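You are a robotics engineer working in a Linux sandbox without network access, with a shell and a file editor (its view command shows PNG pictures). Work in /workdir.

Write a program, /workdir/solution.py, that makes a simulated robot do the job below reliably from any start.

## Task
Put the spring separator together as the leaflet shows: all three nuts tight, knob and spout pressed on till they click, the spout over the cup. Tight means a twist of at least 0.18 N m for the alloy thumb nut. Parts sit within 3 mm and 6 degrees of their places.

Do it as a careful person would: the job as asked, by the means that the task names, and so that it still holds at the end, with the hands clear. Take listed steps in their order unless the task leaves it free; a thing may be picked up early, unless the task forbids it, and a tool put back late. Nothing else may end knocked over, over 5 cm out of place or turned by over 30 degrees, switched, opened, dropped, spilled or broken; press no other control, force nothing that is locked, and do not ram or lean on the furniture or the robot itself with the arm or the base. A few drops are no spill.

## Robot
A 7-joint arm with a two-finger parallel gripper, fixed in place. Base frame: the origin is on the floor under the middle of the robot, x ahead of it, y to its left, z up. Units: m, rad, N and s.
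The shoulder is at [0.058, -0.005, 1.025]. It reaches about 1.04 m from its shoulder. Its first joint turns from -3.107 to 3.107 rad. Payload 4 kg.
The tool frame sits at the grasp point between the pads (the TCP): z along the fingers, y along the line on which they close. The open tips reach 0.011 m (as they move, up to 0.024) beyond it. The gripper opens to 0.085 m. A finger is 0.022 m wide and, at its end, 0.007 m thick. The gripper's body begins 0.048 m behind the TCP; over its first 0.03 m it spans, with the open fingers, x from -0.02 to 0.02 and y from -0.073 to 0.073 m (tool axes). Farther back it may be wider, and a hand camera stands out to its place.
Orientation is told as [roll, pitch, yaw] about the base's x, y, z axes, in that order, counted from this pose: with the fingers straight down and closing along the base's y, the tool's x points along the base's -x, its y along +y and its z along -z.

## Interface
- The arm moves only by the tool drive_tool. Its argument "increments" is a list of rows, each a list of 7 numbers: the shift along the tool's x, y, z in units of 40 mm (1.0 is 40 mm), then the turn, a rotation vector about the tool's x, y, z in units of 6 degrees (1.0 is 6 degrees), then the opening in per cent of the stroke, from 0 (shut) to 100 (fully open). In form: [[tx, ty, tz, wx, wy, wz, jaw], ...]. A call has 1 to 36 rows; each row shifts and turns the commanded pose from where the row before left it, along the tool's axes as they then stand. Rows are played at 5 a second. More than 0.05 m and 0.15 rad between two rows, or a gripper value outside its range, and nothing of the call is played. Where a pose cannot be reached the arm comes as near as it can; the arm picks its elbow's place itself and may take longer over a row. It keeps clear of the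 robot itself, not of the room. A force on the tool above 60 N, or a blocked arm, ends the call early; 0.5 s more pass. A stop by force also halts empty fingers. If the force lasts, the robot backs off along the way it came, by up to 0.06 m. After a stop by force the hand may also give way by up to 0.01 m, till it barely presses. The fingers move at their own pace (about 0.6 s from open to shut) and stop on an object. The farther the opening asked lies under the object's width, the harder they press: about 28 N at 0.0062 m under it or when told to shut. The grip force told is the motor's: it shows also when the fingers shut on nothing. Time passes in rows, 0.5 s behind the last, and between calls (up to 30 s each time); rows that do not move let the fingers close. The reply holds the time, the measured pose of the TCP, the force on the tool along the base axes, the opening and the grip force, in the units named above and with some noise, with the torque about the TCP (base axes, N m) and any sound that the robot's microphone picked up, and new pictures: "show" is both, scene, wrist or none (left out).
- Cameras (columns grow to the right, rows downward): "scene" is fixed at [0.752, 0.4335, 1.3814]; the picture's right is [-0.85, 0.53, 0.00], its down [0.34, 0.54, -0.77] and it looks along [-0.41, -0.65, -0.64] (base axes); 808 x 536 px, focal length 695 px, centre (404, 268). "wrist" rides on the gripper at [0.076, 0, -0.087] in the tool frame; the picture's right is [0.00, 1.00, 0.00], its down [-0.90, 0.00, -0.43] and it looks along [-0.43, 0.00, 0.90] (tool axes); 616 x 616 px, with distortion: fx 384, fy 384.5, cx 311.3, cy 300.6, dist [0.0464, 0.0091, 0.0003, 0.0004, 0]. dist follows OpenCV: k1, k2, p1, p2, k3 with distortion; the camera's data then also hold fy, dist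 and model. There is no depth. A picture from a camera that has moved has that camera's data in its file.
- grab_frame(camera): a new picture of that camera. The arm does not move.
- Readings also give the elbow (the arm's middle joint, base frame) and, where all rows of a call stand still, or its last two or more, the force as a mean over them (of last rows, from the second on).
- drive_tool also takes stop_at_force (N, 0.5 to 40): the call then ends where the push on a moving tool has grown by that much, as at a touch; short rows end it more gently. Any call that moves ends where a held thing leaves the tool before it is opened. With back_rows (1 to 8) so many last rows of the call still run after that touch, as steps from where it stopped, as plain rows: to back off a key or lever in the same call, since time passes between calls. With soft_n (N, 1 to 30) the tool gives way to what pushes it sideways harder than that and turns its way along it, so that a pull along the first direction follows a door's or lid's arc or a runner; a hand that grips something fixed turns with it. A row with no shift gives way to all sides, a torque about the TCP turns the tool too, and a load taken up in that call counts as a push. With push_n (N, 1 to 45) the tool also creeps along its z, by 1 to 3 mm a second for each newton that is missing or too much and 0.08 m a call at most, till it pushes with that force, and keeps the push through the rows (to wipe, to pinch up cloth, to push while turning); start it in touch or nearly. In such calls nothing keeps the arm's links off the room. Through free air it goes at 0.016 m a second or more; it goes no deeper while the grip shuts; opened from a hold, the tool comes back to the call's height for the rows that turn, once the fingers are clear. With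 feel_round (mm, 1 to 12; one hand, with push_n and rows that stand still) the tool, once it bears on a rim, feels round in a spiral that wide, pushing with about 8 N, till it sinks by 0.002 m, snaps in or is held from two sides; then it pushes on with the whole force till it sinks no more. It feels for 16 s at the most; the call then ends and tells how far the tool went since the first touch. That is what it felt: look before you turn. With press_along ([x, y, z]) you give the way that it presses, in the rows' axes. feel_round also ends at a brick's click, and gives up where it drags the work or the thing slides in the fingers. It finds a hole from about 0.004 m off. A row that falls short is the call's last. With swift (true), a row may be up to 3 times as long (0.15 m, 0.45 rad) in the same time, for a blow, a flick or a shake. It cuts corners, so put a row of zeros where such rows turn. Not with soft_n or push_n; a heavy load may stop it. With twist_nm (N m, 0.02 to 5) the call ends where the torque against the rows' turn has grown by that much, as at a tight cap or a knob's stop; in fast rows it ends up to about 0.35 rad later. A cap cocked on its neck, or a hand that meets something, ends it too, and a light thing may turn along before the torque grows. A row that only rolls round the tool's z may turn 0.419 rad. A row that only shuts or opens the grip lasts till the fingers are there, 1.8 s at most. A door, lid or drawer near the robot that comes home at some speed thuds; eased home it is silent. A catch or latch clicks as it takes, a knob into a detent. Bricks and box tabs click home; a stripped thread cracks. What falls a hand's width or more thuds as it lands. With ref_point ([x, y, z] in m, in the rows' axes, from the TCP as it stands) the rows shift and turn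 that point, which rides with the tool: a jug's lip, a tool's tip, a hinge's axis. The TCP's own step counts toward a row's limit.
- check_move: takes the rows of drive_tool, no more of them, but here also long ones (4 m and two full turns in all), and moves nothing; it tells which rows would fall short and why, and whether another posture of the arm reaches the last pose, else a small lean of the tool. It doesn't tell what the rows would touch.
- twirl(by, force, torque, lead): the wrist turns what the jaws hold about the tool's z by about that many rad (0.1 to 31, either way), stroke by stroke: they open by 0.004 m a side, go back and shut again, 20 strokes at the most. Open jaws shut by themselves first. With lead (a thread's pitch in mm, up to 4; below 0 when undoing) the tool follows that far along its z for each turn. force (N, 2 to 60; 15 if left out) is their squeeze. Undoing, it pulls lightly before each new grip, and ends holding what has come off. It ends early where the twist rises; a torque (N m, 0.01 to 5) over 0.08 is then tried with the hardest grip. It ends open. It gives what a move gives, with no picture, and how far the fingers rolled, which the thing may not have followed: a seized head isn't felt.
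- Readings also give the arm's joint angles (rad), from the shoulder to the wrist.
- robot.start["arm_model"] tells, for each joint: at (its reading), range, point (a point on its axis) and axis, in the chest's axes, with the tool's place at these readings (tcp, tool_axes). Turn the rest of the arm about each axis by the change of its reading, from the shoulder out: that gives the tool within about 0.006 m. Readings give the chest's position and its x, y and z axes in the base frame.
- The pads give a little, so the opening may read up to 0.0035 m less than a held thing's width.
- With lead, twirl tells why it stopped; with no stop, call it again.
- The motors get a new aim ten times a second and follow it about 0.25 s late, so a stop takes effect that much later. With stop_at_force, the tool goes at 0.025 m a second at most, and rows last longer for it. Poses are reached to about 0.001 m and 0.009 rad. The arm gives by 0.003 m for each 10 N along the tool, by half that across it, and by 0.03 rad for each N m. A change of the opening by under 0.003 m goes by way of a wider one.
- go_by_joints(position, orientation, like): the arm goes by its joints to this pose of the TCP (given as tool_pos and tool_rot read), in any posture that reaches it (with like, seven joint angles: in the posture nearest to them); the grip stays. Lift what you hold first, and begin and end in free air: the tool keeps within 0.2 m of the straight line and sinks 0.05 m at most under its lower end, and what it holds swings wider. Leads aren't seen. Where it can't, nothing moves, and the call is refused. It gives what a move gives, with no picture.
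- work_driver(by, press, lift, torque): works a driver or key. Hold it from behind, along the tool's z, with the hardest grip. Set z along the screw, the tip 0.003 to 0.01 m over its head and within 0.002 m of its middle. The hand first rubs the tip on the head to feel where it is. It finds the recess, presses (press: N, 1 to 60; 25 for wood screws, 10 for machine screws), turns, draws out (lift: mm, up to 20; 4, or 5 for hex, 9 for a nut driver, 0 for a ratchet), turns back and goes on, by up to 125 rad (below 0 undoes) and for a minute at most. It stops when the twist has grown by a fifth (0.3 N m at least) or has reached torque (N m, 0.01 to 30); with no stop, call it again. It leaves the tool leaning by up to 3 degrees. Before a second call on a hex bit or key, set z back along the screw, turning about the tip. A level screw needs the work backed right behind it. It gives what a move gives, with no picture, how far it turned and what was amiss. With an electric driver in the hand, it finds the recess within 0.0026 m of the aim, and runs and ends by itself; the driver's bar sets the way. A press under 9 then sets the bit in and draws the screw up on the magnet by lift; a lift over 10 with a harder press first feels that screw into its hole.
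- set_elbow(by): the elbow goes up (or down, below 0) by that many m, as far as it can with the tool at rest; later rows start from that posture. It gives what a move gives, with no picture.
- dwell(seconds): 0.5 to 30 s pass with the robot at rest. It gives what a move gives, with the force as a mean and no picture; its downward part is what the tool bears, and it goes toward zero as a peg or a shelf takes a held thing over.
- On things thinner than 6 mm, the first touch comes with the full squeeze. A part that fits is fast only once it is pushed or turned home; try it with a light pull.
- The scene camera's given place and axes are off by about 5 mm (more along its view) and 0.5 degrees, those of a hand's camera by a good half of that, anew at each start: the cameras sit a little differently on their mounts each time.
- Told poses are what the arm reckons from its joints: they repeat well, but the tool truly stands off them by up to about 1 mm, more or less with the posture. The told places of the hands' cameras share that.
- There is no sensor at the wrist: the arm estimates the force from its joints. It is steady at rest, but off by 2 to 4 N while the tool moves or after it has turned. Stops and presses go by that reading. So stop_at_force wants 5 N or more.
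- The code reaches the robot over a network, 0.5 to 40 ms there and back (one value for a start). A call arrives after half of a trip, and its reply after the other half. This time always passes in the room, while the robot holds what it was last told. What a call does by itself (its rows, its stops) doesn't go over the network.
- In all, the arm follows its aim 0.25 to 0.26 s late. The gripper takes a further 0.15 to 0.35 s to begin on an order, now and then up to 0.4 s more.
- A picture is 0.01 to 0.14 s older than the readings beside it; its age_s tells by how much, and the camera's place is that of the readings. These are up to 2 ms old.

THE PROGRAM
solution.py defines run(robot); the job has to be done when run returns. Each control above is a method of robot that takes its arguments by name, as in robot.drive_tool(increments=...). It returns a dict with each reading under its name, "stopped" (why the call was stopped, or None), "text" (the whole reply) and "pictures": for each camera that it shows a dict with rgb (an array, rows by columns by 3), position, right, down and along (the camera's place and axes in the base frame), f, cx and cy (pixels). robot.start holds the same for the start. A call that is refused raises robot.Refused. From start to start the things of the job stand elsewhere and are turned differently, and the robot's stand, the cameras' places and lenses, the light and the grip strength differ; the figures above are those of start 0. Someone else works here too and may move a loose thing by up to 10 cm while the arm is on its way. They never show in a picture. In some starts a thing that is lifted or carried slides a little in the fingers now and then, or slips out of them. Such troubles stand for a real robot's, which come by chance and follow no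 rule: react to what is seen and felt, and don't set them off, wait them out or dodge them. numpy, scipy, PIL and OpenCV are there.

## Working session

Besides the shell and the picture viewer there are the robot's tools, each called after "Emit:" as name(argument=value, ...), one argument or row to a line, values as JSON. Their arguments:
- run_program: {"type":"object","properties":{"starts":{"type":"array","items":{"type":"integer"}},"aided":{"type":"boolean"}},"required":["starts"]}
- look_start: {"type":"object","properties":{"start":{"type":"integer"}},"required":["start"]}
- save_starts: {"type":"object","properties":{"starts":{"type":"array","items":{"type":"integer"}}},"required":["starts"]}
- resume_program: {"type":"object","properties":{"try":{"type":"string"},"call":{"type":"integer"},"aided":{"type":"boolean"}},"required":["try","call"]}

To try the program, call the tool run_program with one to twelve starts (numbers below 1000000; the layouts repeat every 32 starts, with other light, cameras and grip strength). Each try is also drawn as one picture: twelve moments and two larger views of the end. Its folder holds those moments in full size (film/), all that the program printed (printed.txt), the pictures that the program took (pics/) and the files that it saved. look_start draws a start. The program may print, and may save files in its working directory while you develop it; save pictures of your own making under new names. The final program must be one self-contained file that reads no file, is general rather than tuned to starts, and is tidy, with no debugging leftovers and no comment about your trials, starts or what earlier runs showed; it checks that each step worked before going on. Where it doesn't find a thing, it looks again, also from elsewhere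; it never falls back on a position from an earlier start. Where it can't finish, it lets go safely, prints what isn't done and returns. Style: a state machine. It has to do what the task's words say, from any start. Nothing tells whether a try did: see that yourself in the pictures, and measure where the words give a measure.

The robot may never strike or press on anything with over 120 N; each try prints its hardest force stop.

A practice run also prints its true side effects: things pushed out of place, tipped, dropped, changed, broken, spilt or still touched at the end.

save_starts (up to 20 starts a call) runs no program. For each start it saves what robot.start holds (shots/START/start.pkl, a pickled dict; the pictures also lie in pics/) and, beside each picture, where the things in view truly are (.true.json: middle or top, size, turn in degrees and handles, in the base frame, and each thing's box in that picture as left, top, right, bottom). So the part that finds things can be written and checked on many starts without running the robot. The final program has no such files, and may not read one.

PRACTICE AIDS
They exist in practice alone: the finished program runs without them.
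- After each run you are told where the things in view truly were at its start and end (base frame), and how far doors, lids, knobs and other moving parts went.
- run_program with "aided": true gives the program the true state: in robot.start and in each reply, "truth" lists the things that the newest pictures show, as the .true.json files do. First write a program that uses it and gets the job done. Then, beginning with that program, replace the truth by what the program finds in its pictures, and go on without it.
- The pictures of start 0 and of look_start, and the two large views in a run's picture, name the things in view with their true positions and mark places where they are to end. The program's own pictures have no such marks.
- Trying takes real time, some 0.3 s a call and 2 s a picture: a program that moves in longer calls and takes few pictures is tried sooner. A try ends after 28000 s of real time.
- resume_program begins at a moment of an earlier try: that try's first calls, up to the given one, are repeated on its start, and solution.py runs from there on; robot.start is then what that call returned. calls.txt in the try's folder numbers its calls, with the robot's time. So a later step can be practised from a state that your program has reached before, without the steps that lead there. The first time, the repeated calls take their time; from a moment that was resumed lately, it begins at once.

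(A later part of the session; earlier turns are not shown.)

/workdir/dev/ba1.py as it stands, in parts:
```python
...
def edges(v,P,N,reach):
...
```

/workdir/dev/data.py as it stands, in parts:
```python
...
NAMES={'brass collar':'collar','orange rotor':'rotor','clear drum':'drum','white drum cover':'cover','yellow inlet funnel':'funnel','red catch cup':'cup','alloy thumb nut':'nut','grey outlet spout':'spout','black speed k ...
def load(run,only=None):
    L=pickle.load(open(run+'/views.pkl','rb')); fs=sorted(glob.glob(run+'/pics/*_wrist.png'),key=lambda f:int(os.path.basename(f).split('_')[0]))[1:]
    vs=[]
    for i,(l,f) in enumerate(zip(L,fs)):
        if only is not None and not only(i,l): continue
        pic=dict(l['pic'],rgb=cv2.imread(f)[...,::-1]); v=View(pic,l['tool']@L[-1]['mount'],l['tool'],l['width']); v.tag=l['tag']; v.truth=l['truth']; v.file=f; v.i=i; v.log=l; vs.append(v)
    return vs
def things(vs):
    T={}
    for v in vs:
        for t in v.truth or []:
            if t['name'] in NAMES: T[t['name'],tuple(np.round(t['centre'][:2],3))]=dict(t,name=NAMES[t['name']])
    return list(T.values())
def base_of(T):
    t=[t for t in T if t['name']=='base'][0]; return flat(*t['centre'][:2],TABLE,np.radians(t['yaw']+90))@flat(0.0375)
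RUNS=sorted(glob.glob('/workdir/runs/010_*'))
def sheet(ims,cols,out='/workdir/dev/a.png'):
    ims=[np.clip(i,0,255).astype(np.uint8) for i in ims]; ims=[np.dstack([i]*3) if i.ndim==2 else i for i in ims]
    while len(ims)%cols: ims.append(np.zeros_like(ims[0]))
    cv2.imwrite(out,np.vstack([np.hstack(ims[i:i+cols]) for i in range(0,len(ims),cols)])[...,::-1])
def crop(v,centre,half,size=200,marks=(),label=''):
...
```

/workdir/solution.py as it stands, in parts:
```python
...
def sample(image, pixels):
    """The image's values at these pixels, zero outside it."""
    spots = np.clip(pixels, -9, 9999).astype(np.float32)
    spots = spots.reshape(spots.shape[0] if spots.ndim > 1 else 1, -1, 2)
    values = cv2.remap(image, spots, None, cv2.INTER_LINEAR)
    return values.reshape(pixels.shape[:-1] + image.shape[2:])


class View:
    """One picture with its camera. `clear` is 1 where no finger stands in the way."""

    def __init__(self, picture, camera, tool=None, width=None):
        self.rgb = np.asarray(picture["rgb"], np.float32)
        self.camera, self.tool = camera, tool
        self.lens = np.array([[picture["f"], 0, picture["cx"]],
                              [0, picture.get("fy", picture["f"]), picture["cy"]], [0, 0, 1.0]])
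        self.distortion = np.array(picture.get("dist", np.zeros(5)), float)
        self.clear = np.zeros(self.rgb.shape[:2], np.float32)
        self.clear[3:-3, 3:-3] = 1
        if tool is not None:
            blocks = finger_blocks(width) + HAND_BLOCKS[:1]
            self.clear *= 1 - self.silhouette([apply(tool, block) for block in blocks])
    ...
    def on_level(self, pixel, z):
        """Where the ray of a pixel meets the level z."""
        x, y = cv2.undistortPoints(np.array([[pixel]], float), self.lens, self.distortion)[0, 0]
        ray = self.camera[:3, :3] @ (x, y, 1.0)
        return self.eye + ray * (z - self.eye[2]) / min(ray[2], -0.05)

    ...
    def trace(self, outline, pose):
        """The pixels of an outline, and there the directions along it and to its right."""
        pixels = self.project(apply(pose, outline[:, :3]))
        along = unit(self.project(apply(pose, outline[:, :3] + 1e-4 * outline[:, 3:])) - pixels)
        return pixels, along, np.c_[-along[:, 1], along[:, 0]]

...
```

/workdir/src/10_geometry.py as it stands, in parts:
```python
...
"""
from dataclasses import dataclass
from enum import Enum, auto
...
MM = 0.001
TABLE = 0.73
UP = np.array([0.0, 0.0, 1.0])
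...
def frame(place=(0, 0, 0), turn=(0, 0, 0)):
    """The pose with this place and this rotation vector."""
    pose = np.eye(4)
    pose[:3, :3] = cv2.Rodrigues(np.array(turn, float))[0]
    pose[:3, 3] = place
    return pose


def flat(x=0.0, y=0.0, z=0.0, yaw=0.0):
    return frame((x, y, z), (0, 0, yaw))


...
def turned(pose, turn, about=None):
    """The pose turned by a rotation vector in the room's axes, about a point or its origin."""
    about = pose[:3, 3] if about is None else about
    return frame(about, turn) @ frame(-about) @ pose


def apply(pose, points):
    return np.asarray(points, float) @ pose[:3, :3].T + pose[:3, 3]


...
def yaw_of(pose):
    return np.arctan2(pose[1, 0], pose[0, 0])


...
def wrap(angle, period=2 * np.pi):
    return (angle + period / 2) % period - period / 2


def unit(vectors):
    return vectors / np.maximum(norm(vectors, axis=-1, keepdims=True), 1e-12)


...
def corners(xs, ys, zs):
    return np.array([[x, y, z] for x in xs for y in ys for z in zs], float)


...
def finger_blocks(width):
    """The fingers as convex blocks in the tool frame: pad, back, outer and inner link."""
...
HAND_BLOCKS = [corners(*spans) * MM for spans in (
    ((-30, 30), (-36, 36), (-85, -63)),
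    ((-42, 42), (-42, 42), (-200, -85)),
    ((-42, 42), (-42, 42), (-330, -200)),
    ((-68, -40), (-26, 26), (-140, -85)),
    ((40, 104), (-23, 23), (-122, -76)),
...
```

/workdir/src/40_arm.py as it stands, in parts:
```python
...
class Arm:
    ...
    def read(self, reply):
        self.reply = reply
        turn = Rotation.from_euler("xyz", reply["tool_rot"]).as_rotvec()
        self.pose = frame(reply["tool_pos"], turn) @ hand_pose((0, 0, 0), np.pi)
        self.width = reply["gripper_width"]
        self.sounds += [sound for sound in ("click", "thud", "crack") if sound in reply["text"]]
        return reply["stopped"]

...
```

View /workdir/dev/a.png

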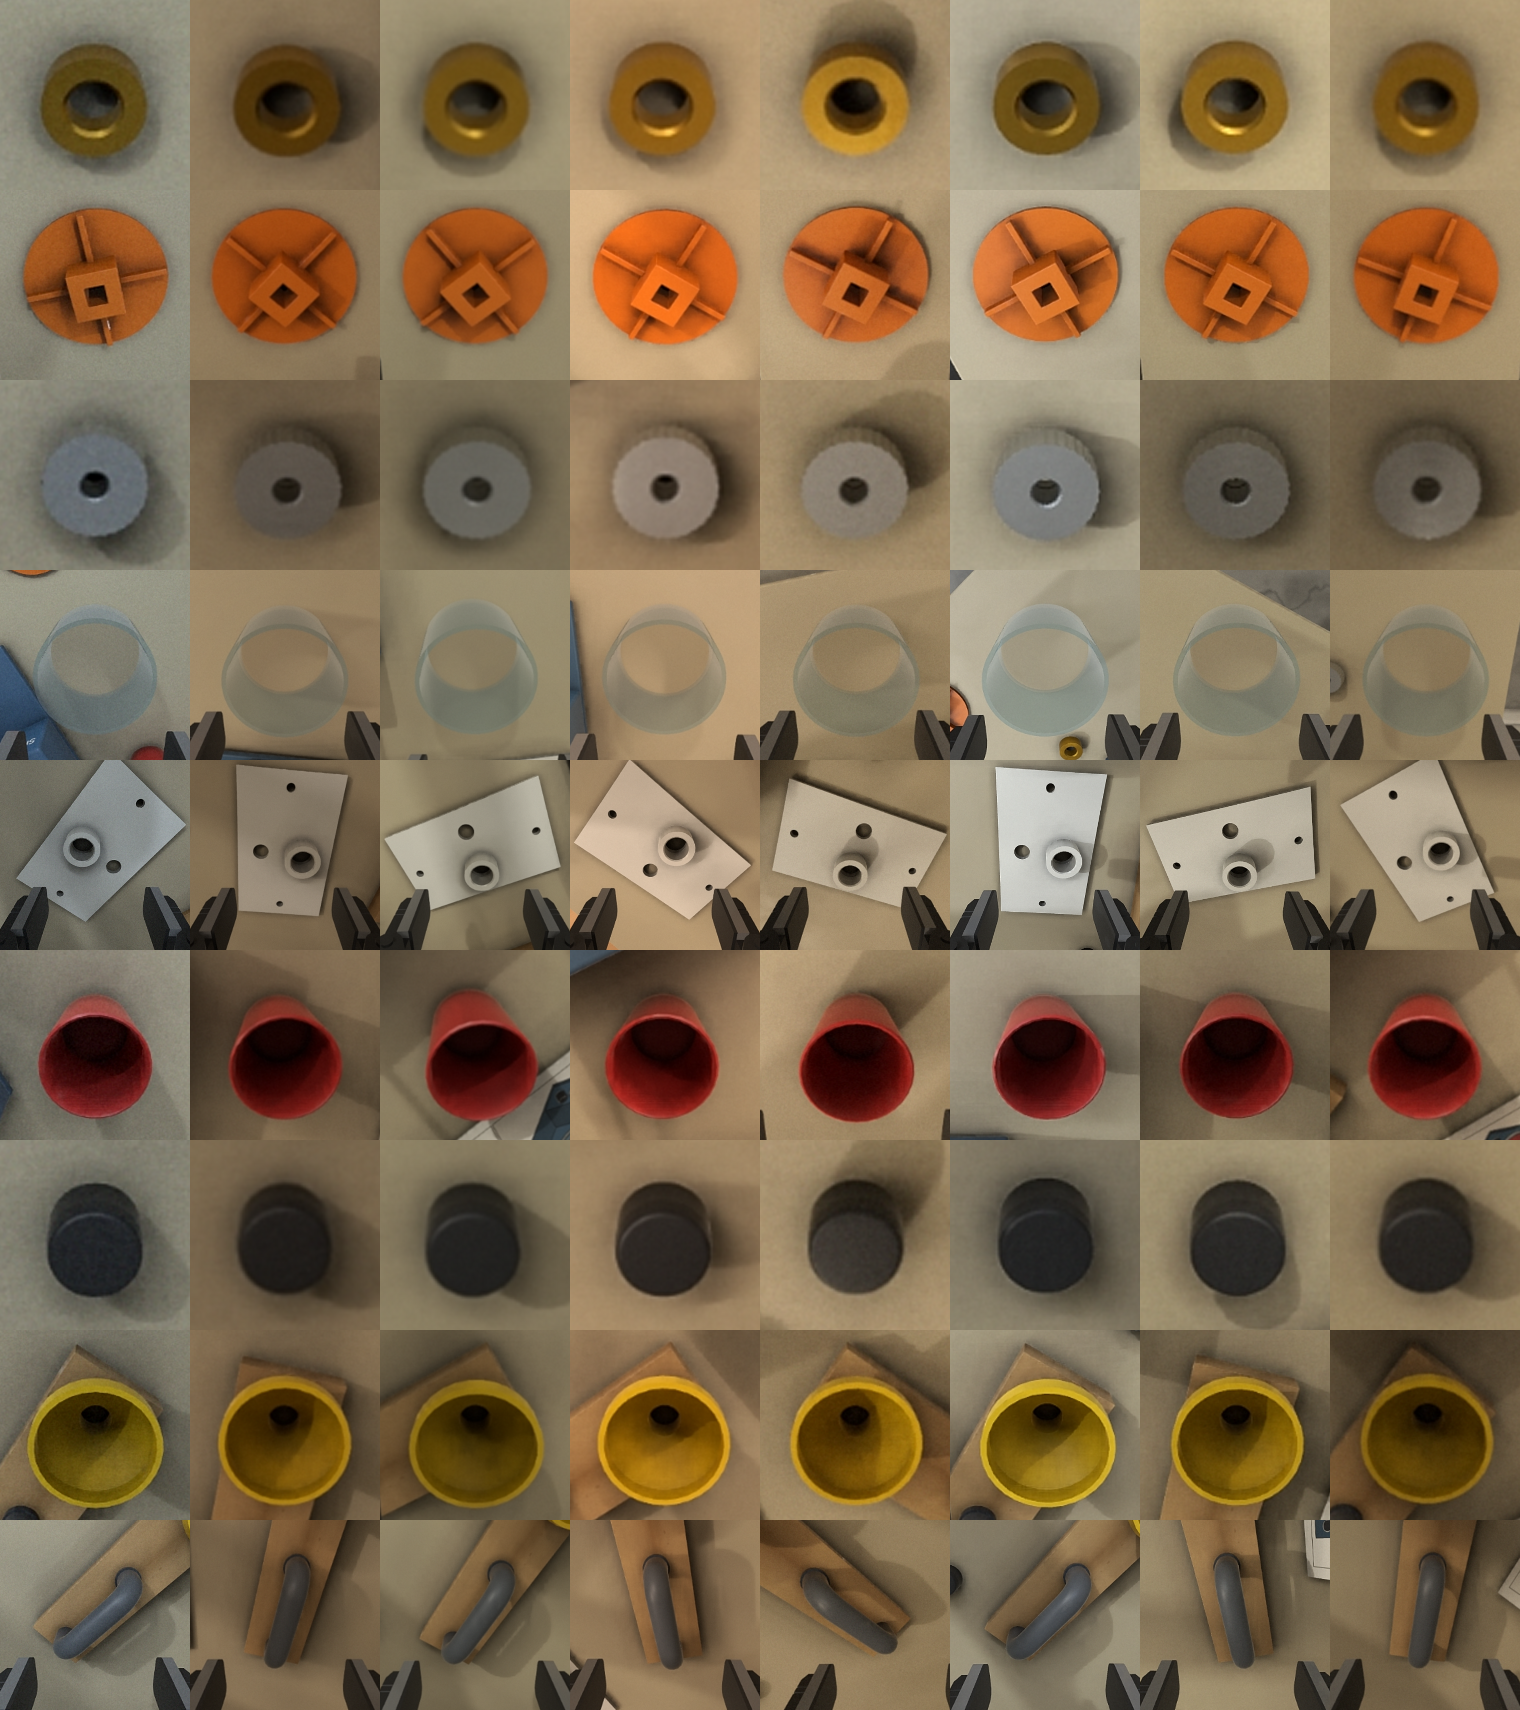

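```bash
cd /workdir; cat > src/20_shapes.py <<'E'


# ---------------------------------------------------------------------------- the shapes of the kit
# Shapes are written in mm in each thing's own frame, whose origin lies under it on the table.
# A curve is an array of rows (point, tangent).

def ring(radius, z, x=0.0, y=0.0, count=40):
    """A level circle; one of negative radius runs clockwise, as round a hole."""
    angle = np.arange(count) * 2 * np.pi / count
    out = np.c_[np.cos(angle), np.sin(angle), 0 * angle]
    return np.c_[(abs(radius) * out + (x, y, z)) * MM, np.sign(radius) * np.cross(UP, out)]


def line(start, end, count=16):
    points = np.linspace(start, end, count + 2)[1:-1] * MM
    return np.c_[points, np.tile(unit(points[-1] - points[0]), (count, 1))]


def rectangle(x0, x1, half, z, count=16):
    """A level rectangle; one with x0 over x1 runs clockwise."""
    ends = [(x0, -half, z), (x1, -half, z), (x1, half, z), (x0, half, z)]
    return np.vstack([line(ends[i - 1], ends[i], count) for i in range(4)])


def bend(x, z, radius, first):
    """An upright quarter circle that begins at the angle `first`."""
    angle = first + np.linspace(0, np.pi / 2, 8)
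    cos, sin = np.cos(angle), np.sin(angle)
    return np.c_[np.c_[x + radius * cos, 0 * cos, z + radius * sin] * MM, -sin, 0 * cos, cos]


COOL, WARM, LIGHT, DARK = (1, 0), (-1, 0), (0, 0.5), (0, -0.5)
ALL, FAR, NEAR = 0, -1, 1


def edge(curve, tone, side=ALL, bulge=0.0):
    """A curve that shows as an edge, with the tone on its left and seen on this side of the thing.
    With a bulge it is the middle of a tube of that radius, and the edge is the tube's flank."""
    return np.c_[curve, np.tile((*tone, side, bulge * MM), (len(curve), 1))]


def tube(curve, tone, radius):
    return np.vstack([edge(curve * (1, 1, 1, way, way, way), tone, ALL, radius) for way in (1, -1)])


def slab(x0, x1, half, z, step=7):
    """Points all over a level rectangle."""
    return corners(np.linspace(x0, x1, int((x1 - x0) / step) + 2),
                   np.linspace(-half, half, int(2 * half / step) + 2), [z]) * MM


def column(radius, z0, z1, x=0.0, y=0.0):
    """Points all round an upright cylinder."""
    return np.vstack([ring(radius, z, x, y, count=int(radius) + 8)[:, :3]
                      for z in np.linspace(z0, z1, int((z1 - z0) / 15) + 2)])


@dataclass(eq=False)
class Thing:
    """What a thing looks like and what room it takes.

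    colour: bounds on log(red / green), log(blue / green) and log(green), less the table's.
    skin and around: level curves that lie on that colour, and round the thing.
    period: the turn after which it is the same again, 0 for a round thing.
    """
    name: str
    colour: tuple
    skin: np.ndarray
    around: np.ndarray
    edges: list
    body: list
    period: float = 0.0

    def outline(self, eye):
        """The edges as seen from an eye in the thing's frame: rows (point, tangent, tone)."""
        rows = np.vstack(self.edges)
        sight = eye - rows[:, :3]
        facing = np.sign(np.sum(np.cross(rows[:, 3:6], UP) * sight, axis=1))
        rows[:, :3] += rows[:, 9:] * unit(np.cross(rows[:, 3:6], sight))
        return rows[rows[:, 8] * facing >= 0, :8]

    def yaws(self, step):
        return np.arange(0, max(self.period, step) - 1e-6, step)

    def points(self, pose):
        return apply(pose, np.vstack(self.body))


class SteppedBase(Thing):
    def outline(self, eye):
        """Leaves out what the block hides of the plate."""
        rows = super().outline(eye)
        sight = eye - rows[:, :3]
        behind = rows[:, 0] + sight[:, 0] * (0.063 - rows[:, 2]) / sight[:, 2] > -0.058
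        return rows[(rows[:, 2] > 0.05) | ~behind]


TABLE_COLOUR = ((-0.04, 0.06), (-0.1, 0.045), (-1.2, 0.7))

BASE = SteppedBase(
    "base", ((-0.9, -0.15), (0.15, 0.8), (-2, 0.4)), rectangle(-120, 48, 66, 35),
    rectangle(-155, 80, 100, 35),
    [edge(rectangle(-54.5, 54.5, 74.7, 61.5, 20)[20:], COOL, FAR),
     edge(np.delete(rectangle(-130, -58, 74.85, 12.2, 20), range(40, 60), axis=0), COOL, FAR),
     edge(ring(41.8, 68.7, count=60), COOL), edge(ring(-46.65, 68.7, count=60), COOL),
     edge(ring(22.95, 20.5, -95.1), COOL), edge(ring(-26.4, 20.5, -95.1), COOL)],
    [slab(-55, 55, 75, 62), slab(-55, 55, 75, 35), slab(-130, -55, 75, 12), column(46, 69, 69),
     column(26, 20, 20, -95), column(4, 62, 103), column(3, 62, 146, 0, 60),
     column(3, 62, 146, 0, -60)], 2 * np.pi)

LEAFLET = Thing(
    "leaflet", ((-0.5, 0), (0.05, 0.6), (-1.5, 0.9)), rectangle(4, 16, 204, 0, 30),
    rectangle(-7, 25, 222, 0, 30), [],
    [apply(frame(turn=(0, -1.12, 0)), slab(0, 297, 215, 0, 10)), slab(0, 190, 215, 4, 15)],
    2 * np.pi)

COLLAR = Thing(
    "collar", ((-0.12, 0.32), (-1.25, -0.24), (-1.2, 0.9)), ring(9.5, 9), ring(22, 9),
    [edge(ring(12, 9.7), WARM, FAR), edge(ring(12, 0.3), WARM, NEAR),
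     edge(ring(-6.4, 9.6, count=24), WARM, FAR)], [column(12, 0, 10)])

ROTOR = Thing(
    "rotor", ((0.3, 0.85), (-1.2, -0.08), (-1.2, 0.5)), ring(29, 4), ring(44, 4),
    [edge(ring(35, 3), WARM, FAR), edge(ring(35, 0), WARM, NEAR),
     edge(rectangle(-11.4, 11.4, 11.4, 20, 10), LIGHT), edge(rectangle(4.7, -4.7, 4.7, 20, 5), LIGHT)],
    [np.vstack([column(35, 0, 10), column(22, 10, 10)]), slab(-11.5, 11.5, 11.5, 20)], np.pi / 2)

NUT = Thing(
    "nut", ((-0.22, -0.01), (0.06, 0.36), (-0.6, 0.9)), ring(8.5, 15), ring(23, 15),
    [edge(ring(12.6, 15), COOL), edge(ring(-3.6, 15, count=20), LIGHT)], [column(13, 0, 15)])

DRUM = Thing(
    "drum", ((-0.22, -0.035), (0.03, 0.24), (-0.6, 0.45)), ring(40.5, 40), ring(70, 40),
    [edge(ring(42, 65, count=60), COOL), edge(ring(-39, 65, count=60), COOL, FAR),
     edge(ring(42, 0), COOL, NEAR), edge(ring(-39, 0), COOL, NEAR)], [column(42, 0, 65)])

COVER = Thing(
    "cover", ((-0.14, -0.01), (0.05, 0.28), (-0.25, 0.9)), rectangle(-40, 40, 68, 8),
    rectangle(-53, 53, 81, 8),
    [edge(rectangle(-45, 45, 73, 8), LIGHT), edge(ring(-3.6, 8, 0, 60, 16), LIGHT),
     edge(ring(-3.6, 8, 0, -60, 16), LIGHT), edge(ring(-7.5, 8, -24, 0, 24), LIGHT),
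     edge(ring(-10.7, 24, 16, 0, 24), LIGHT)], [slab(-45, 45, 73, 8), column(16, 8, 24, 16)],
    2 * np.pi)

CUP = Thing(
    "cup", ((0.55, 2.5), (-0.2, 0.45), (-3, 0.2)), ring(20, 58), ring(50, 58),
    [edge(ring(26, 61.5, count=60), WARM, FAR), edge(ring(-24, 62, count=60), LIGHT, FAR)],
    [np.vstack([column(26, 40, 62), column(22, 0, 25)])])

KNOB = Thing(
    "knob", ((-0.2, 0.05), (0.02, 0.36), (-2.5, -0.35)), ring(7, 17), ring(23, 17),
    [edge(ring(10.8, 17.5, count=60), DARK, FAR), edge(ring(10.8, 0.5), DARK, NEAR)],
    [column(11, 0, 18)])

SPOUT_LINE = np.vstack([bend(-17, 34, 17, 0), line((-17, 0, 51), (-55, 0, 51), 12),
                        bend(-55, 34, 17, np.pi / 2)])
SPOUT = Thing(
    "spout", ((-0.22, -0.01), (0.08, 0.36), (-1.4, 0.2)), rectangle(-70, -2, 4, 50),
    rectangle(-95, 25, 20, 50), [tube(SPOUT_LINE, COOL, 8.8), edge(ring(10.5, 20, count=24), COOL, NEAR)],
    [column(10, 6, 48), column(9, 22, 48, -72), slab(-66, -6, 8, 58)], 2 * np.pi)

FUNNEL = Thing(
    "funnel", ((0.02, 0.4), (-2.6, -0.6), (-1.6, 0.6)), ring(22, 55), ring(40, 55),
    [edge(ring(28, 56, count=60), WARM, FAR), edge(ring(-25, 56, count=60), LIGHT, FAR)],
    [np.vstack([column(28, 50, 56), column(18, 38, 38), column(10, 6, 25)])])

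HOLDER_BODY = slab(-87, 97, 26, 18)
E
cat > src/30_vision.py <<'E'


# ---------------------------------------------------------------------------- vision

def sample(image, pixels):
    """The image's values at these pixels, zero outside it."""
    spots = np.clip(pixels, -9, 9999).astype(np.float32).reshape(len(pixels), -1, 2)
    return cv2.remap(image, spots, None, cv2.INTER_LINEAR).reshape(pixels.shape[:-1] + image.shape[2:])


class View:
    """One picture with its camera.

    clear: 1 where nothing known stands in the way.
    colours: as in Thing.colour. tones: coolness and lightness, which are 0 and 1 on the table.
    """

    def __init__(self, picture, camera, table_tint=None):
        self.camera = camera
        self.lens = np.array([[picture["f"], 0, picture["cx"]],
                              [0, picture.get("fy", picture["f"]), picture["cy"]], [0, 0, 1.0]])
        self.distortion = np.array(picture.get("dist", np.zeros(5)), float)
        self.rgb = np.asarray(picture["rgb"], np.float32)
        self.clear = np.zeros(self.rgb.shape[:2], np.float32)
        self.clear[3:-3, 3:-3] = 1
        red, green, blue = np.moveaxis(np.log(cv2.blur(self.rgb, (3, 3)) + 8), 2, 0)
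        colours = np.dstack([red - green, blue - green, green])
        some = colours[::4, ::4].reshape(-1, 3)
        if table_tint is not None:
            apart = norm(some[:, :2] - table_tint, axis=1)
            some = some[apart <= max(0.06, np.percentile(apart, 3))]
        self.table = np.median(some, axis=0)
        self.colours = colours - self.table
        even = (self.rgb + 8) / np.exp(self.table[2] + np.insert(self.table[:2], 1, 0))
        self.tones = np.dstack([even[..., 2] - even[..., 0], even.mean(axis=2)])

    @property
    def eye(self):
        return self.camera[:3, 3]

    def project(self, points):
        local = (np.asarray(points) - self.eye) @ self.camera[:3, :3]
        depth = np.maximum(local[..., 2], 0.01)
        x, y = np.clip(local[..., 0] / depth, -4, 4), np.clip(local[..., 1] / depth, -4, 4)
        k1, k2, p1, p2, k3 = self.distortion
        r2 = x * x + y * y
        gain = 1 + r2 * (k1 + r2 * (k2 + r2 * k3))
        bent = np.stack([x * gain + 2 * p1 * x * y + p2 * (r2 + 2 * x * x),
                         y * gain + 2 * p2 * x * y + p1 * (r2 + 2 * y * y)], axis=-1)
        return bent * np.diag(self.lens)[:2] + self.lens[:2, 2]

    def on_level(self, pixel, z):
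        """Where the ray of a pixel meets the level z."""
        x, y = cv2.undistortPoints(np.array([[pixel]], float), self.lens, self.distortion)[0, 0]
        ray = self.camera[:3, :3] @ (x, y, 1.0)
        return self.eye + ray * (z - self.eye[2]) / min(ray[2], -0.05)

    def without(self, blocks, pose):
        """The view with what these convex blocks cover left out."""
        view = copy(self)
        view.clear = self.clear.copy()
        for block in blocks:
            hull = cv2.convexHull(self.project(apply(pose, block)).round().astype(np.int32))
            cv2.fillConvexPoly(view.clear, hull, 0)
            cv2.polylines(view.clear, [hull], True, 0, 5)
        return view

    def shows(self, colour):
        low, high = np.array(colour, float).T
        return cv2.inRange(self.colours, low, high) * self.clear / 255

    def outline(self, thing, pose):
        return thing.outline(apply(inv(pose), self.eye))

    def trace(self, outline, pose):
        """The pixels of an outline, and there the directions along it and to its right."""
        pixels = self.project(apply(pose, outline[:, :3]))
        along = unit(self.project(apply(pose, outline[:, :3] + 1e-4 * outline[:, 3:6])) - pixels)
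        return pixels, along, np.c_[-along[:, 1], along[:, 0]]


class Match:
    """For each point of a thing's outline, the sharpest edge of its tone within reach (pixels)."""

    def __init__(self, view, thing, pose, reach):
        outline = view.outline(thing, pose)
        pixels, along, across = view.trace(outline, pose)
        shifts = np.arange(-reach - 1, reach + 1.01, 0.25)
        spots = (pixels[:, None, None] + shifts[:, None, None] * across[:, None, None]
                 + np.arange(-1.5, 2)[:, None] * along[:, None, None])
        profile = np.sum(sample(view.tones, spots).mean(axis=2) * outline[:, None, 6:], axis=2)
        fall = profile[:, :-8] - profile[:, 8:]
        peak = fall.argmax(axis=1)
        inner = np.clip(peak, 1, fall.shape[1] - 2)
        before, top, after = (fall[np.arange(len(peak)), inner + k] for k in (-1, 0, 1))
        fraction = 0.5 * (before - after) / np.minimum(before - 2 * top + after, -1e-6)
        shift = shifts[inner + 4] + 0.25 * np.clip(fraction, -1, 1)
        visible = sample(view.clear, pixels) > 0.99
        found = visible & (peak == inner) & (top > 0.025)
        self.view, self.visible = view, visible.sum()
        self.points, self.across = outline[found, :3], across[found]
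        self.pixels = (pixels + shift[:, None] * across)[found]

    def misfit(self, pose):
        return np.sum((self.view.project(apply(pose, self.points)) - self.pixels) * self.across, axis=1)


def share(matches, pose):
    """The share of the visible outline that lies on its edges."""
    return (sum(np.sum(np.abs(match.misfit(pose)) < 1.2) for match in matches)
            / max(sum(match.visible for match in matches), 30))


def solve(residuals, spreads):
    """The change that makes the residuals small; each number is expected within its spread."""
    return least_squares(lambda change: np.r_[residuals(change), 0.3 * change / spreads],
                         np.zeros(len(spreads)), x_scale=MM, loss="soft_l1", f_scale=0.3, max_nfev=25).x


STANDING = np.array([0.01, 0.01, 0, 0, 0, 0.1])


def fit(view, thing, pose, freedom=STANDING, axes=None, reaches=(3, 2)):
    """Fits a thing to its edges. Gives its pose and the share of its outline that agrees.

    freedom: how far it may shift along, and turn about, its own axes or those of the pose `axes`.
    """
    def moved(change):
        full = np.zeros(6)
        full[freedom > 0] = change
        pivot = pose if axes is None else axes
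        return pivot @ frame(full[:3], full[3:]) @ inv(pivot) @ pose

    if axes is None and not thing.period:
        freedom = freedom * (1, 1, 1, 1, 1, 0)
    for reach in reaches:
        match = Match(view, thing, pose, reach)
        pose = moved(solve(lambda change: match.misfit(moved(change)), freedom[freedom > 0]))
    return pose, share([match], pose)


def snap(view, thing, poses, spread):
    """Of these poses, each shifted by up to `spread` on its level, the one best on its edges."""
    middle = thing.points(poses[0]).mean(axis=0)
    reach = int(spread * view.lens[0, 0] / norm(middle - view.eye)) + 1
    steps = np.linspace(-reach, reach, min(2 * reach + 1, 25))
    shifts = corners(steps, steps, [0])[:, :2]
    tones, best = cv2.blur(view.tones, (2, 2)), []
    for pose in poses:
        outline = view.outline(thing, pose)
        pixels, _, across = view.trace(outline, pose)
        spots = pixels + shifts[:, None] + 0.5
        fall = sample(tones, spots - 1.3 * across) - sample(tones, spots + 1.3 * across)
        fall = np.tanh(np.sum(fall * outline[:, 6:], axis=2) / 0.1)
        scores = np.mean(fall * sample(view.clear, spots), axis=1)
        best.append((scores.max(), pose, shifts[scores.argmax()]))
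    _, pose, shift = max(best, key=lambda entry: entry[0])
    return frame(view.on_level(view.project(middle) + shift, middle[2]) - middle) @ pose


def patches(views, thing, middle, span, yaws, count):
    """Poses within `span` of the middle where the thing's colour lies amid the table's."""
    step = 0.003
    ticks = np.arange(-span - 0.1, span + 0.1, step)
    grid = np.dstack([*np.meshgrid(middle[0] + ticks, middle[1] + ticks),
                      np.full((len(ticks),) * 2, TABLE + thing.skin[0, 2])])
    layers = sum(sample(np.dstack([view.shows(thing.colour), view.shows(TABLE_COLOUR), view.clear]),
                        view.project(grid)) for view in views)
    own, table = (layers[..., k] / np.maximum(layers[..., 2], 1) for k in (0, 1))

    def mean_on(layer, curve, yaw):
        cells = np.round(apply(flat(yaw=yaw), curve[:, :3])[:, :2] / step).astype(int)
        half = np.abs(cells).max()
        kernel = np.zeros((2 * half + 1,) * 2, np.float32)
        np.add.at(kernel, (cells[:, 1] + half, cells[:, 0] + half), 1 / len(cells))
        return cv2.filter2D(layer, -1, kernel, borderType=cv2.BORDER_CONSTANT)

    scores = np.array([mean_on(own, thing.skin, yaw) ** 2 * mean_on(1 + table - own, thing.around, yaw)
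                       for yaw in yaws])
    best = scores.max(axis=0) * (norm(grid[..., :2] - middle[:2], axis=2) < span)
    poses = []
    while len(poses) < count and best.max() > 0.35:
        row, col = np.unravel_index(best.argmax(), best.shape)
        poses.append(flat(*grid[row, col, :2], TABLE, yaws[scores[:, row, col].argmax()]))
        cv2.circle(best, (int(col), int(row)), 7, 0, -1)
    return poses


def find(view, thing, middle, span):
    """Where the thing may stand on the table: (pose, share of its outline seen), the best first."""
    sightings = []
    for patch in patches([view], thing, middle, span, thing.yaws(np.pi / 18), 6):
        pivot = apply(patch, thing.skin[:, :3].mean(axis=0))
        turns = [yaw for yaw in thing.yaws(np.pi / 60) if thing.period < 2 or abs(wrap(yaw, np.pi)) < 0.17]
        rough = snap(view, thing, [turned(patch, yaw * UP, pivot) for yaw in turns], 0.012)
        pose, quality = fit(view, thing, rough)
        in_view = sample(view.clear, view.project(thing.points(pose))).mean()
        sightings.append((pose, quality * min(1, in_view / 0.7)))
    return sorted(sightings, key=lambda sighting: -sighting[1])


def blue_spots(view):
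    """Where the large blue patches of a view lie over the table, the largest first."""
    mask = (view.colours[..., 1] - view.colours[..., 0] > 0.34) * view.clear
    mask = cv2.morphologyEx(mask.astype(np.uint8), cv2.MORPH_CLOSE, np.ones((7, 7), np.uint8))
    _, _, stats, middles = cv2.connectedComponentsWithStats(mask)
    areas = stats[:, cv2.CC_STAT_AREA]
    spots = [view.on_level(middles[label], TABLE + 0.04)
             for label in 1 + np.argsort(-areas[1:]) if areas[label] > 1000]
    return [spot for spot in spots if 0.25 < norm(spot[:2]) < 1.0]


def calibrate(views, tools, base, mount):
    """Fits the base's pose and the wrist camera's mount to views taken from these tool poses."""
    def place_cameras(change):
        for view, tool in zip(views, tools):
            view.camera = tool @ mount @ frame(change[:3], change[3:])

    def residuals(change):
        place_cameras(change[3:])
        moved = base @ flat(change[0], change[1], 0, change[2])
        return np.concatenate([match.misfit(moved) for match in matches])

    for reach in (12, 8, 5, 3, 2):
        matches = [Match(view, BASE, base, reach) for view in views]
        best = solve(residuals, np.full(9, 0.01))
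        base, mount = base @ flat(best[0], best[1], 0, best[2]), mount @ frame(best[3:6], best[6:])
        place_cameras(np.zeros(6))
    return base, mount, share(matches, base)
E
sed -i 's/^from dataclasses import dataclass/from copy import copy\nfrom dataclasses import dataclass/' src/10_geometry.py
python - <<'E'
p='/workdir/dev/data.py'; s=open(p).read()
s=s.replace("v=View(pic,l['tool']@L[-1]['mount'],l['tool'],l['width']);","v=View(pic,l['tool']@L[-1]['mount'],tint).without(finger_blocks(l['width'])+HAND_BLOCKS[:1],l['tool']); v.tool=l['tool'];")
s=s.replace("    vs=[]\n","""    vs=[]; tint=L[-1].get('tint')
    if tint is None:
        B=base_of([dict(t,name='base') for l in L for t in l['truth'] if 'base' in t['name']]); v=View(dict(L[0]['pic'],rgb=cv2.imread(fs[0])[...,::-1]),L[0]['tool']@L[-1]['mount'])
        tint=(np.median(sample(v.colours,v.project(apply(B,BASE.around[:,:3]))),0)+v.table)[:2]
""")
open(p,'w').write(s)
E
cat > dev/t4.py <<'E'
from data import *
P={t.name:t for t in (BASE,COLLAR,ROTOR,NUT,DRUM,COVER,CUP,KNOB,SPOUT,FUNNEL)}
off={'base':(-.0375,0,0),'spout':(-.036,0,0)}
names=sys.argv[1:] or P
good={k:[] for k in P}; bad={k:[] for k in P}; tt={k:0 for k in P}
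for r in RUNS:
    vs=load(r); T=things(vs); B=base_of(T); print(r[-7:],'tint spread',np.ptp([v.table[:2] for v in vs],axis=0),end=' ')
    for n in names:
        ts=[t for t in T if t['name']==n]; best=[(0,0)]*len(ts)
        for v in vs[:5]:
            t0=time.time(); S=find(v,P[n],v.on_level((308,280),TABLE),0.4); tt[n]+=time.time()-t0
            for pose,q in S:
                d=[norm(apply(pose,off.get(n,(0,0,0)))[:2]-t['centre'][:2]) for t in ts]; i=np.argmin(d)
                if d[i]<0.008: best[i]=max(best[i],(q,d[i]*1000))
                elif d[i]>0.03: bad[n].append((round(float(q),2),r[-2:],v.i,apply(inv(B),pose[:3,3])[:2].round(2).tolist()))
        good[n]+=best
print()
for n in names:
    g=np.array(good[n]); print(n,'q',np.sort(g[:,0]).round(2)[:8],'err',g[:,1].max().round(1),'t',round(tt[n]/40,2),'false',sorted(bad[n])[::-1][:3])
print([t for t in T if t['name']=='leaflet'])
E
cd dev; time python t4.py
```

```text
_start0 tint spread [0.0141 0.0214] start10 tint spread [0.0248 0.0295] start15 tint spread [0.0258 0.0345] start16 tint spread [0.018  0.0274] start18 tint spread [0.0096 0.0367] start23 tint spread [0.0159 0.0345] _start5 tint spread [0.0294 0.03  ] _start8 tint spread [0.0284 0.0296] 
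base q [0.56 0.58 0.58 0.59 0.59 0.61 0.63 0.64] err 3.6 t 1.04 false [(0.21, 't5', 1, [-0.03, 0.0]), (0.21, 't5', 1, [-0.03, 0.0]), (0.18, '18', 3, [-0.04, -0.01])]
collar q [0.96 1.   1.   1.   1.   1.   1.   1.  ] err 1.8 t 0.03 false [(0.48, 't5', 3, [0.18, -0.09]), (0.46, '10', 0, [0.14, -0.2]), (0.41, '18', 4, [0.04, -0.15])]
rotor q [1. 1. 1. 1. 1. 1. 1. 1.] err 1.5 t 0.22 false [(0.37, 't0', 1, [-0.63, 0.18]), (0.26, 't0', 1, [-0.64, 0.16]), (0.22, '16', 1, [-0.63, 0.18])]
nut q [1. 1. 1. 1. 1. 1. 1. 1.] err 1.7 t 0.07 false [(0.39, 't5', 2, [0.23, 0.09]), (0.37, '18', 2, [0.2, 0.18]), (0.36, 't0', 3, [0.23, -0.29])]
drum q [0.75 0.79 0.8  0.81 0.82 0.83 0.83 0.9 ] err 1.2 t 0.09 false [(0.23, '23', 2, [0.19, 0.18]), (0.22, '10', 3, [-0.03, -0.25]), (0.21, '23', 3, [-0.04, -0.21])]
cover q [0.98 0.98 0.98 0.98 1.   1.   1.   1.  ] err 2.0 t 0.79 false [(0.36, '23', 3, [-0.01, -0.19]), (0.35, '23', 0, [-0.01, -0.19]), (0.33, '23', 4, [-0.01, -0.19])]
cup q [0.93 0.95 0.95 0.97 0.98 0.98 1.   1.  ] err 1.7 t 0.04 false [(0.4, '16', 1, [-0.58, 0.26]), (0.37, 't5', 1, [-0.57, 0.25]), (0.35, 't5', 1, [-0.58, 0.25])]
knob q [1. 1. 1. 1. 1. 1. 1. 1.] err 1.0 t 0.06 false [(0.67, '23', 0, [0.08, -0.26]), (0.67, '15', 0, [0.1, -0.27]), (0.6, 't0', 3, [0.06, -0.33])]
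spout q [0.84 0.87 0.88 0.9  0.91 0.93 0.93 0.95] err 1.9 t 0.63 false [(0.7, '18', 4, [-0.35, -0.09]), (0.7, '18', 4, [-0.35, -0.09]), (0.54, '10', 1, [-0.28, -0.11])]
funnel q [1. 1. 1. 1. 1. 1. 1. 1.] err 1.7 t 0.03 false []
[{'name': 'leaflet', 'centre': [0.939, 0.163, 0.863], 'size': [0.42, 0.193, 0.265], 'yaw': -95.0, 'tilt': 0, 'foot_top_z': [0.73, 0.995]}]
real	2m5.464s
user	2m8.178s
sys	0m2.421s
```

```bash
cd /workdir/dev; cat > t5.py <<'E'
from data import *
import dataclasses
P={t.name:t for t in (COLLAR,ROTOR,NUT,DRUM,COVER,CUP,KNOB,SPOUT,FUNNEL)}
off={'base':(-.0375,0,0),'spout':(-.036,0,0)}
R={k:[] for k in P}; E={k:[] for k in P}; ims={k:[] for k in P}; lf=[]
for r in RUNS:
    vs=load(r); T=things(vs); B=base_of(T)
    t0=time.time(); L=patches(vs[:5],LEAFLET,apply(B,(0.21,0,0)),0.2,yaw_of(B)+np.arange(-0.5,0.51,0.02),1)[0]; t=[t for t in T if t['name']=='leaflet'][0]
    print('leaflet',apply(inv(L),t['centre'])[:2],round(np.degrees(yaw_of(L))-90-t['yaw'],1),round(time.time()-t0,1))
    v=vs[2]; lf.append(crop(v,apply(L,(0.03,0.08,0.08)),0.17,300,[(v.project(LEAFLET.points(L))[::3],(0,255,0))]))
    for v in vs:
        n=NAMES.get(v.tag)
        if n:
            t=min([t for t in T if t['name']==n],key=lambda t:norm(v.tool[:2,3]-t['centre'][:2])); th=P[n]
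            S=find(v,th,np.array(t['centre']),0.04); pose,q=S[0]
            if n=='spout':
                f=[t for t in T if t['name']=='funnel'][0]
                if apply(inv(pose),f['centre'])[0]<0: pose,q=fit(v,th,pose@flat(-0.072,0,0,np.pi))
            d=apply(pose,off.get(n,(0,0,0)))-t['centre']; d[2]=0
            E[n].append(np.r_[(d@v.tool[:3,:3])[:2]*1000,np.degrees(wrap(yaw_of(pose)-np.radians(t['yaw']),np.pi/2)) if th.period else 0,q])
            row=[]
            for e in th.edges:
                m=Match(v,dataclasses.replace(th,edges=[e]),pose,3); row.append(-np.median(m.misfit(pose))*norm(apply(pose,e[0,:3])-v.eye)/384*1000)
            R[n].append(row)
            if len(ims[n])<2:
                m=Match(v,th,pose,2); ims[n].append(crop(v,t['centre'],max(t['size'])*0.75,300,[(v.trace(v.outline(th,pose),pose)[0],(255,0,255)),(m.pixels,(0,255,0))],f'{n} {q:.2f}'))
np.set_printoptions(precision=2)
for n in P: print(n,'err mean',np.mean(E[n],0),'sd',np.std(E[n],0),'qmin',np.min(E[n],0)[3].round(2),'edge out mm',np.mean(R[n],0),np.std(R[n],0))
sheet(sum(ims.values(),[])+lf[:2],5)
E
python t5.py
```

```text
leaflet [0.0945 0.0016] -0.4 0.2
leaflet [ 0.0958 -0.0044] -1.0 0.2
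leaflet [ 0.0965 -0.0009] 0.1 0.3
leaflet [ 0.1549 -0.0612] 38.9 0.3
leaflet [ 0.2871 -0.0259] 19.5 0.3
leaflet [ 0.0959 -0.0063] -0.7 0.3
leaflet [ 0.0895 -0.007 ] 0.0 0.3
leaflet [0.0948 0.0006] 0.4 0.3
collar err mean [-1.   -0.1   0.    0.95] sd [0.29 0.31 0.   0.02] qmin 0.9 edge out mm [0.04 0.1  0.05] [0.03 0.05 0.06]
rotor err mean [-0.74  0.02  0.05  0.99] sd [0.4  0.39 0.41 0.01] qmin 0.97 edge out mm [0.19 0.05 0.14 0.05] [0.03 0.06 0.04 0.04]
nut err mean [-0.56 -0.04  0.    0.96] sd [0.32 0.35 0.   0.04] qmin 0.87 edge out mm [0.34 0.15] [0.04 0.05]
drum err mean [-0.7  -0.16  0.    0.78] sd [0.41 0.56 0.   0.02] qmin 0.72 edge out mm [ 0.33 -0.07  0.41 -0.09] [0.05 0.04 0.11 0.08]
cover err mean [ 0.11 -0.08  0.06  0.85] sd [0.31 0.42 0.28 0.03] qmin 0.8 edge out mm [-0.17  0.02  0.01  0.15  0.16] [0.05 0.06 0.1  0.07 0.11]
cup err mean [-0.63 -0.45  0.    0.9 ] sd [0.35 0.74 0.   0.03] qmin 0.87 edge out mm [ 0.3  -0.37] [0.05 0.14]
knob err mean [-0.36 -0.07  0.    0.99] sd [0.43 0.35 0.   0.01] qmin 0.96 edge out mm [-0.09 -0.06] [0.02 0.04]
spout err mean [-0.8  -0.    0.04  0.83] sd [0.49 0.42 0.41 0.04] qmin 0.74 edge out mm [0.36 0.02] [0.05 0.04]
funnel err mean [-0.51  0.13  0.    0.99] sd [0.36 0.54 0.   0.02] qmin 0.95 edge out mm [ 0.26 -0.25] [0.09 0.02]
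```

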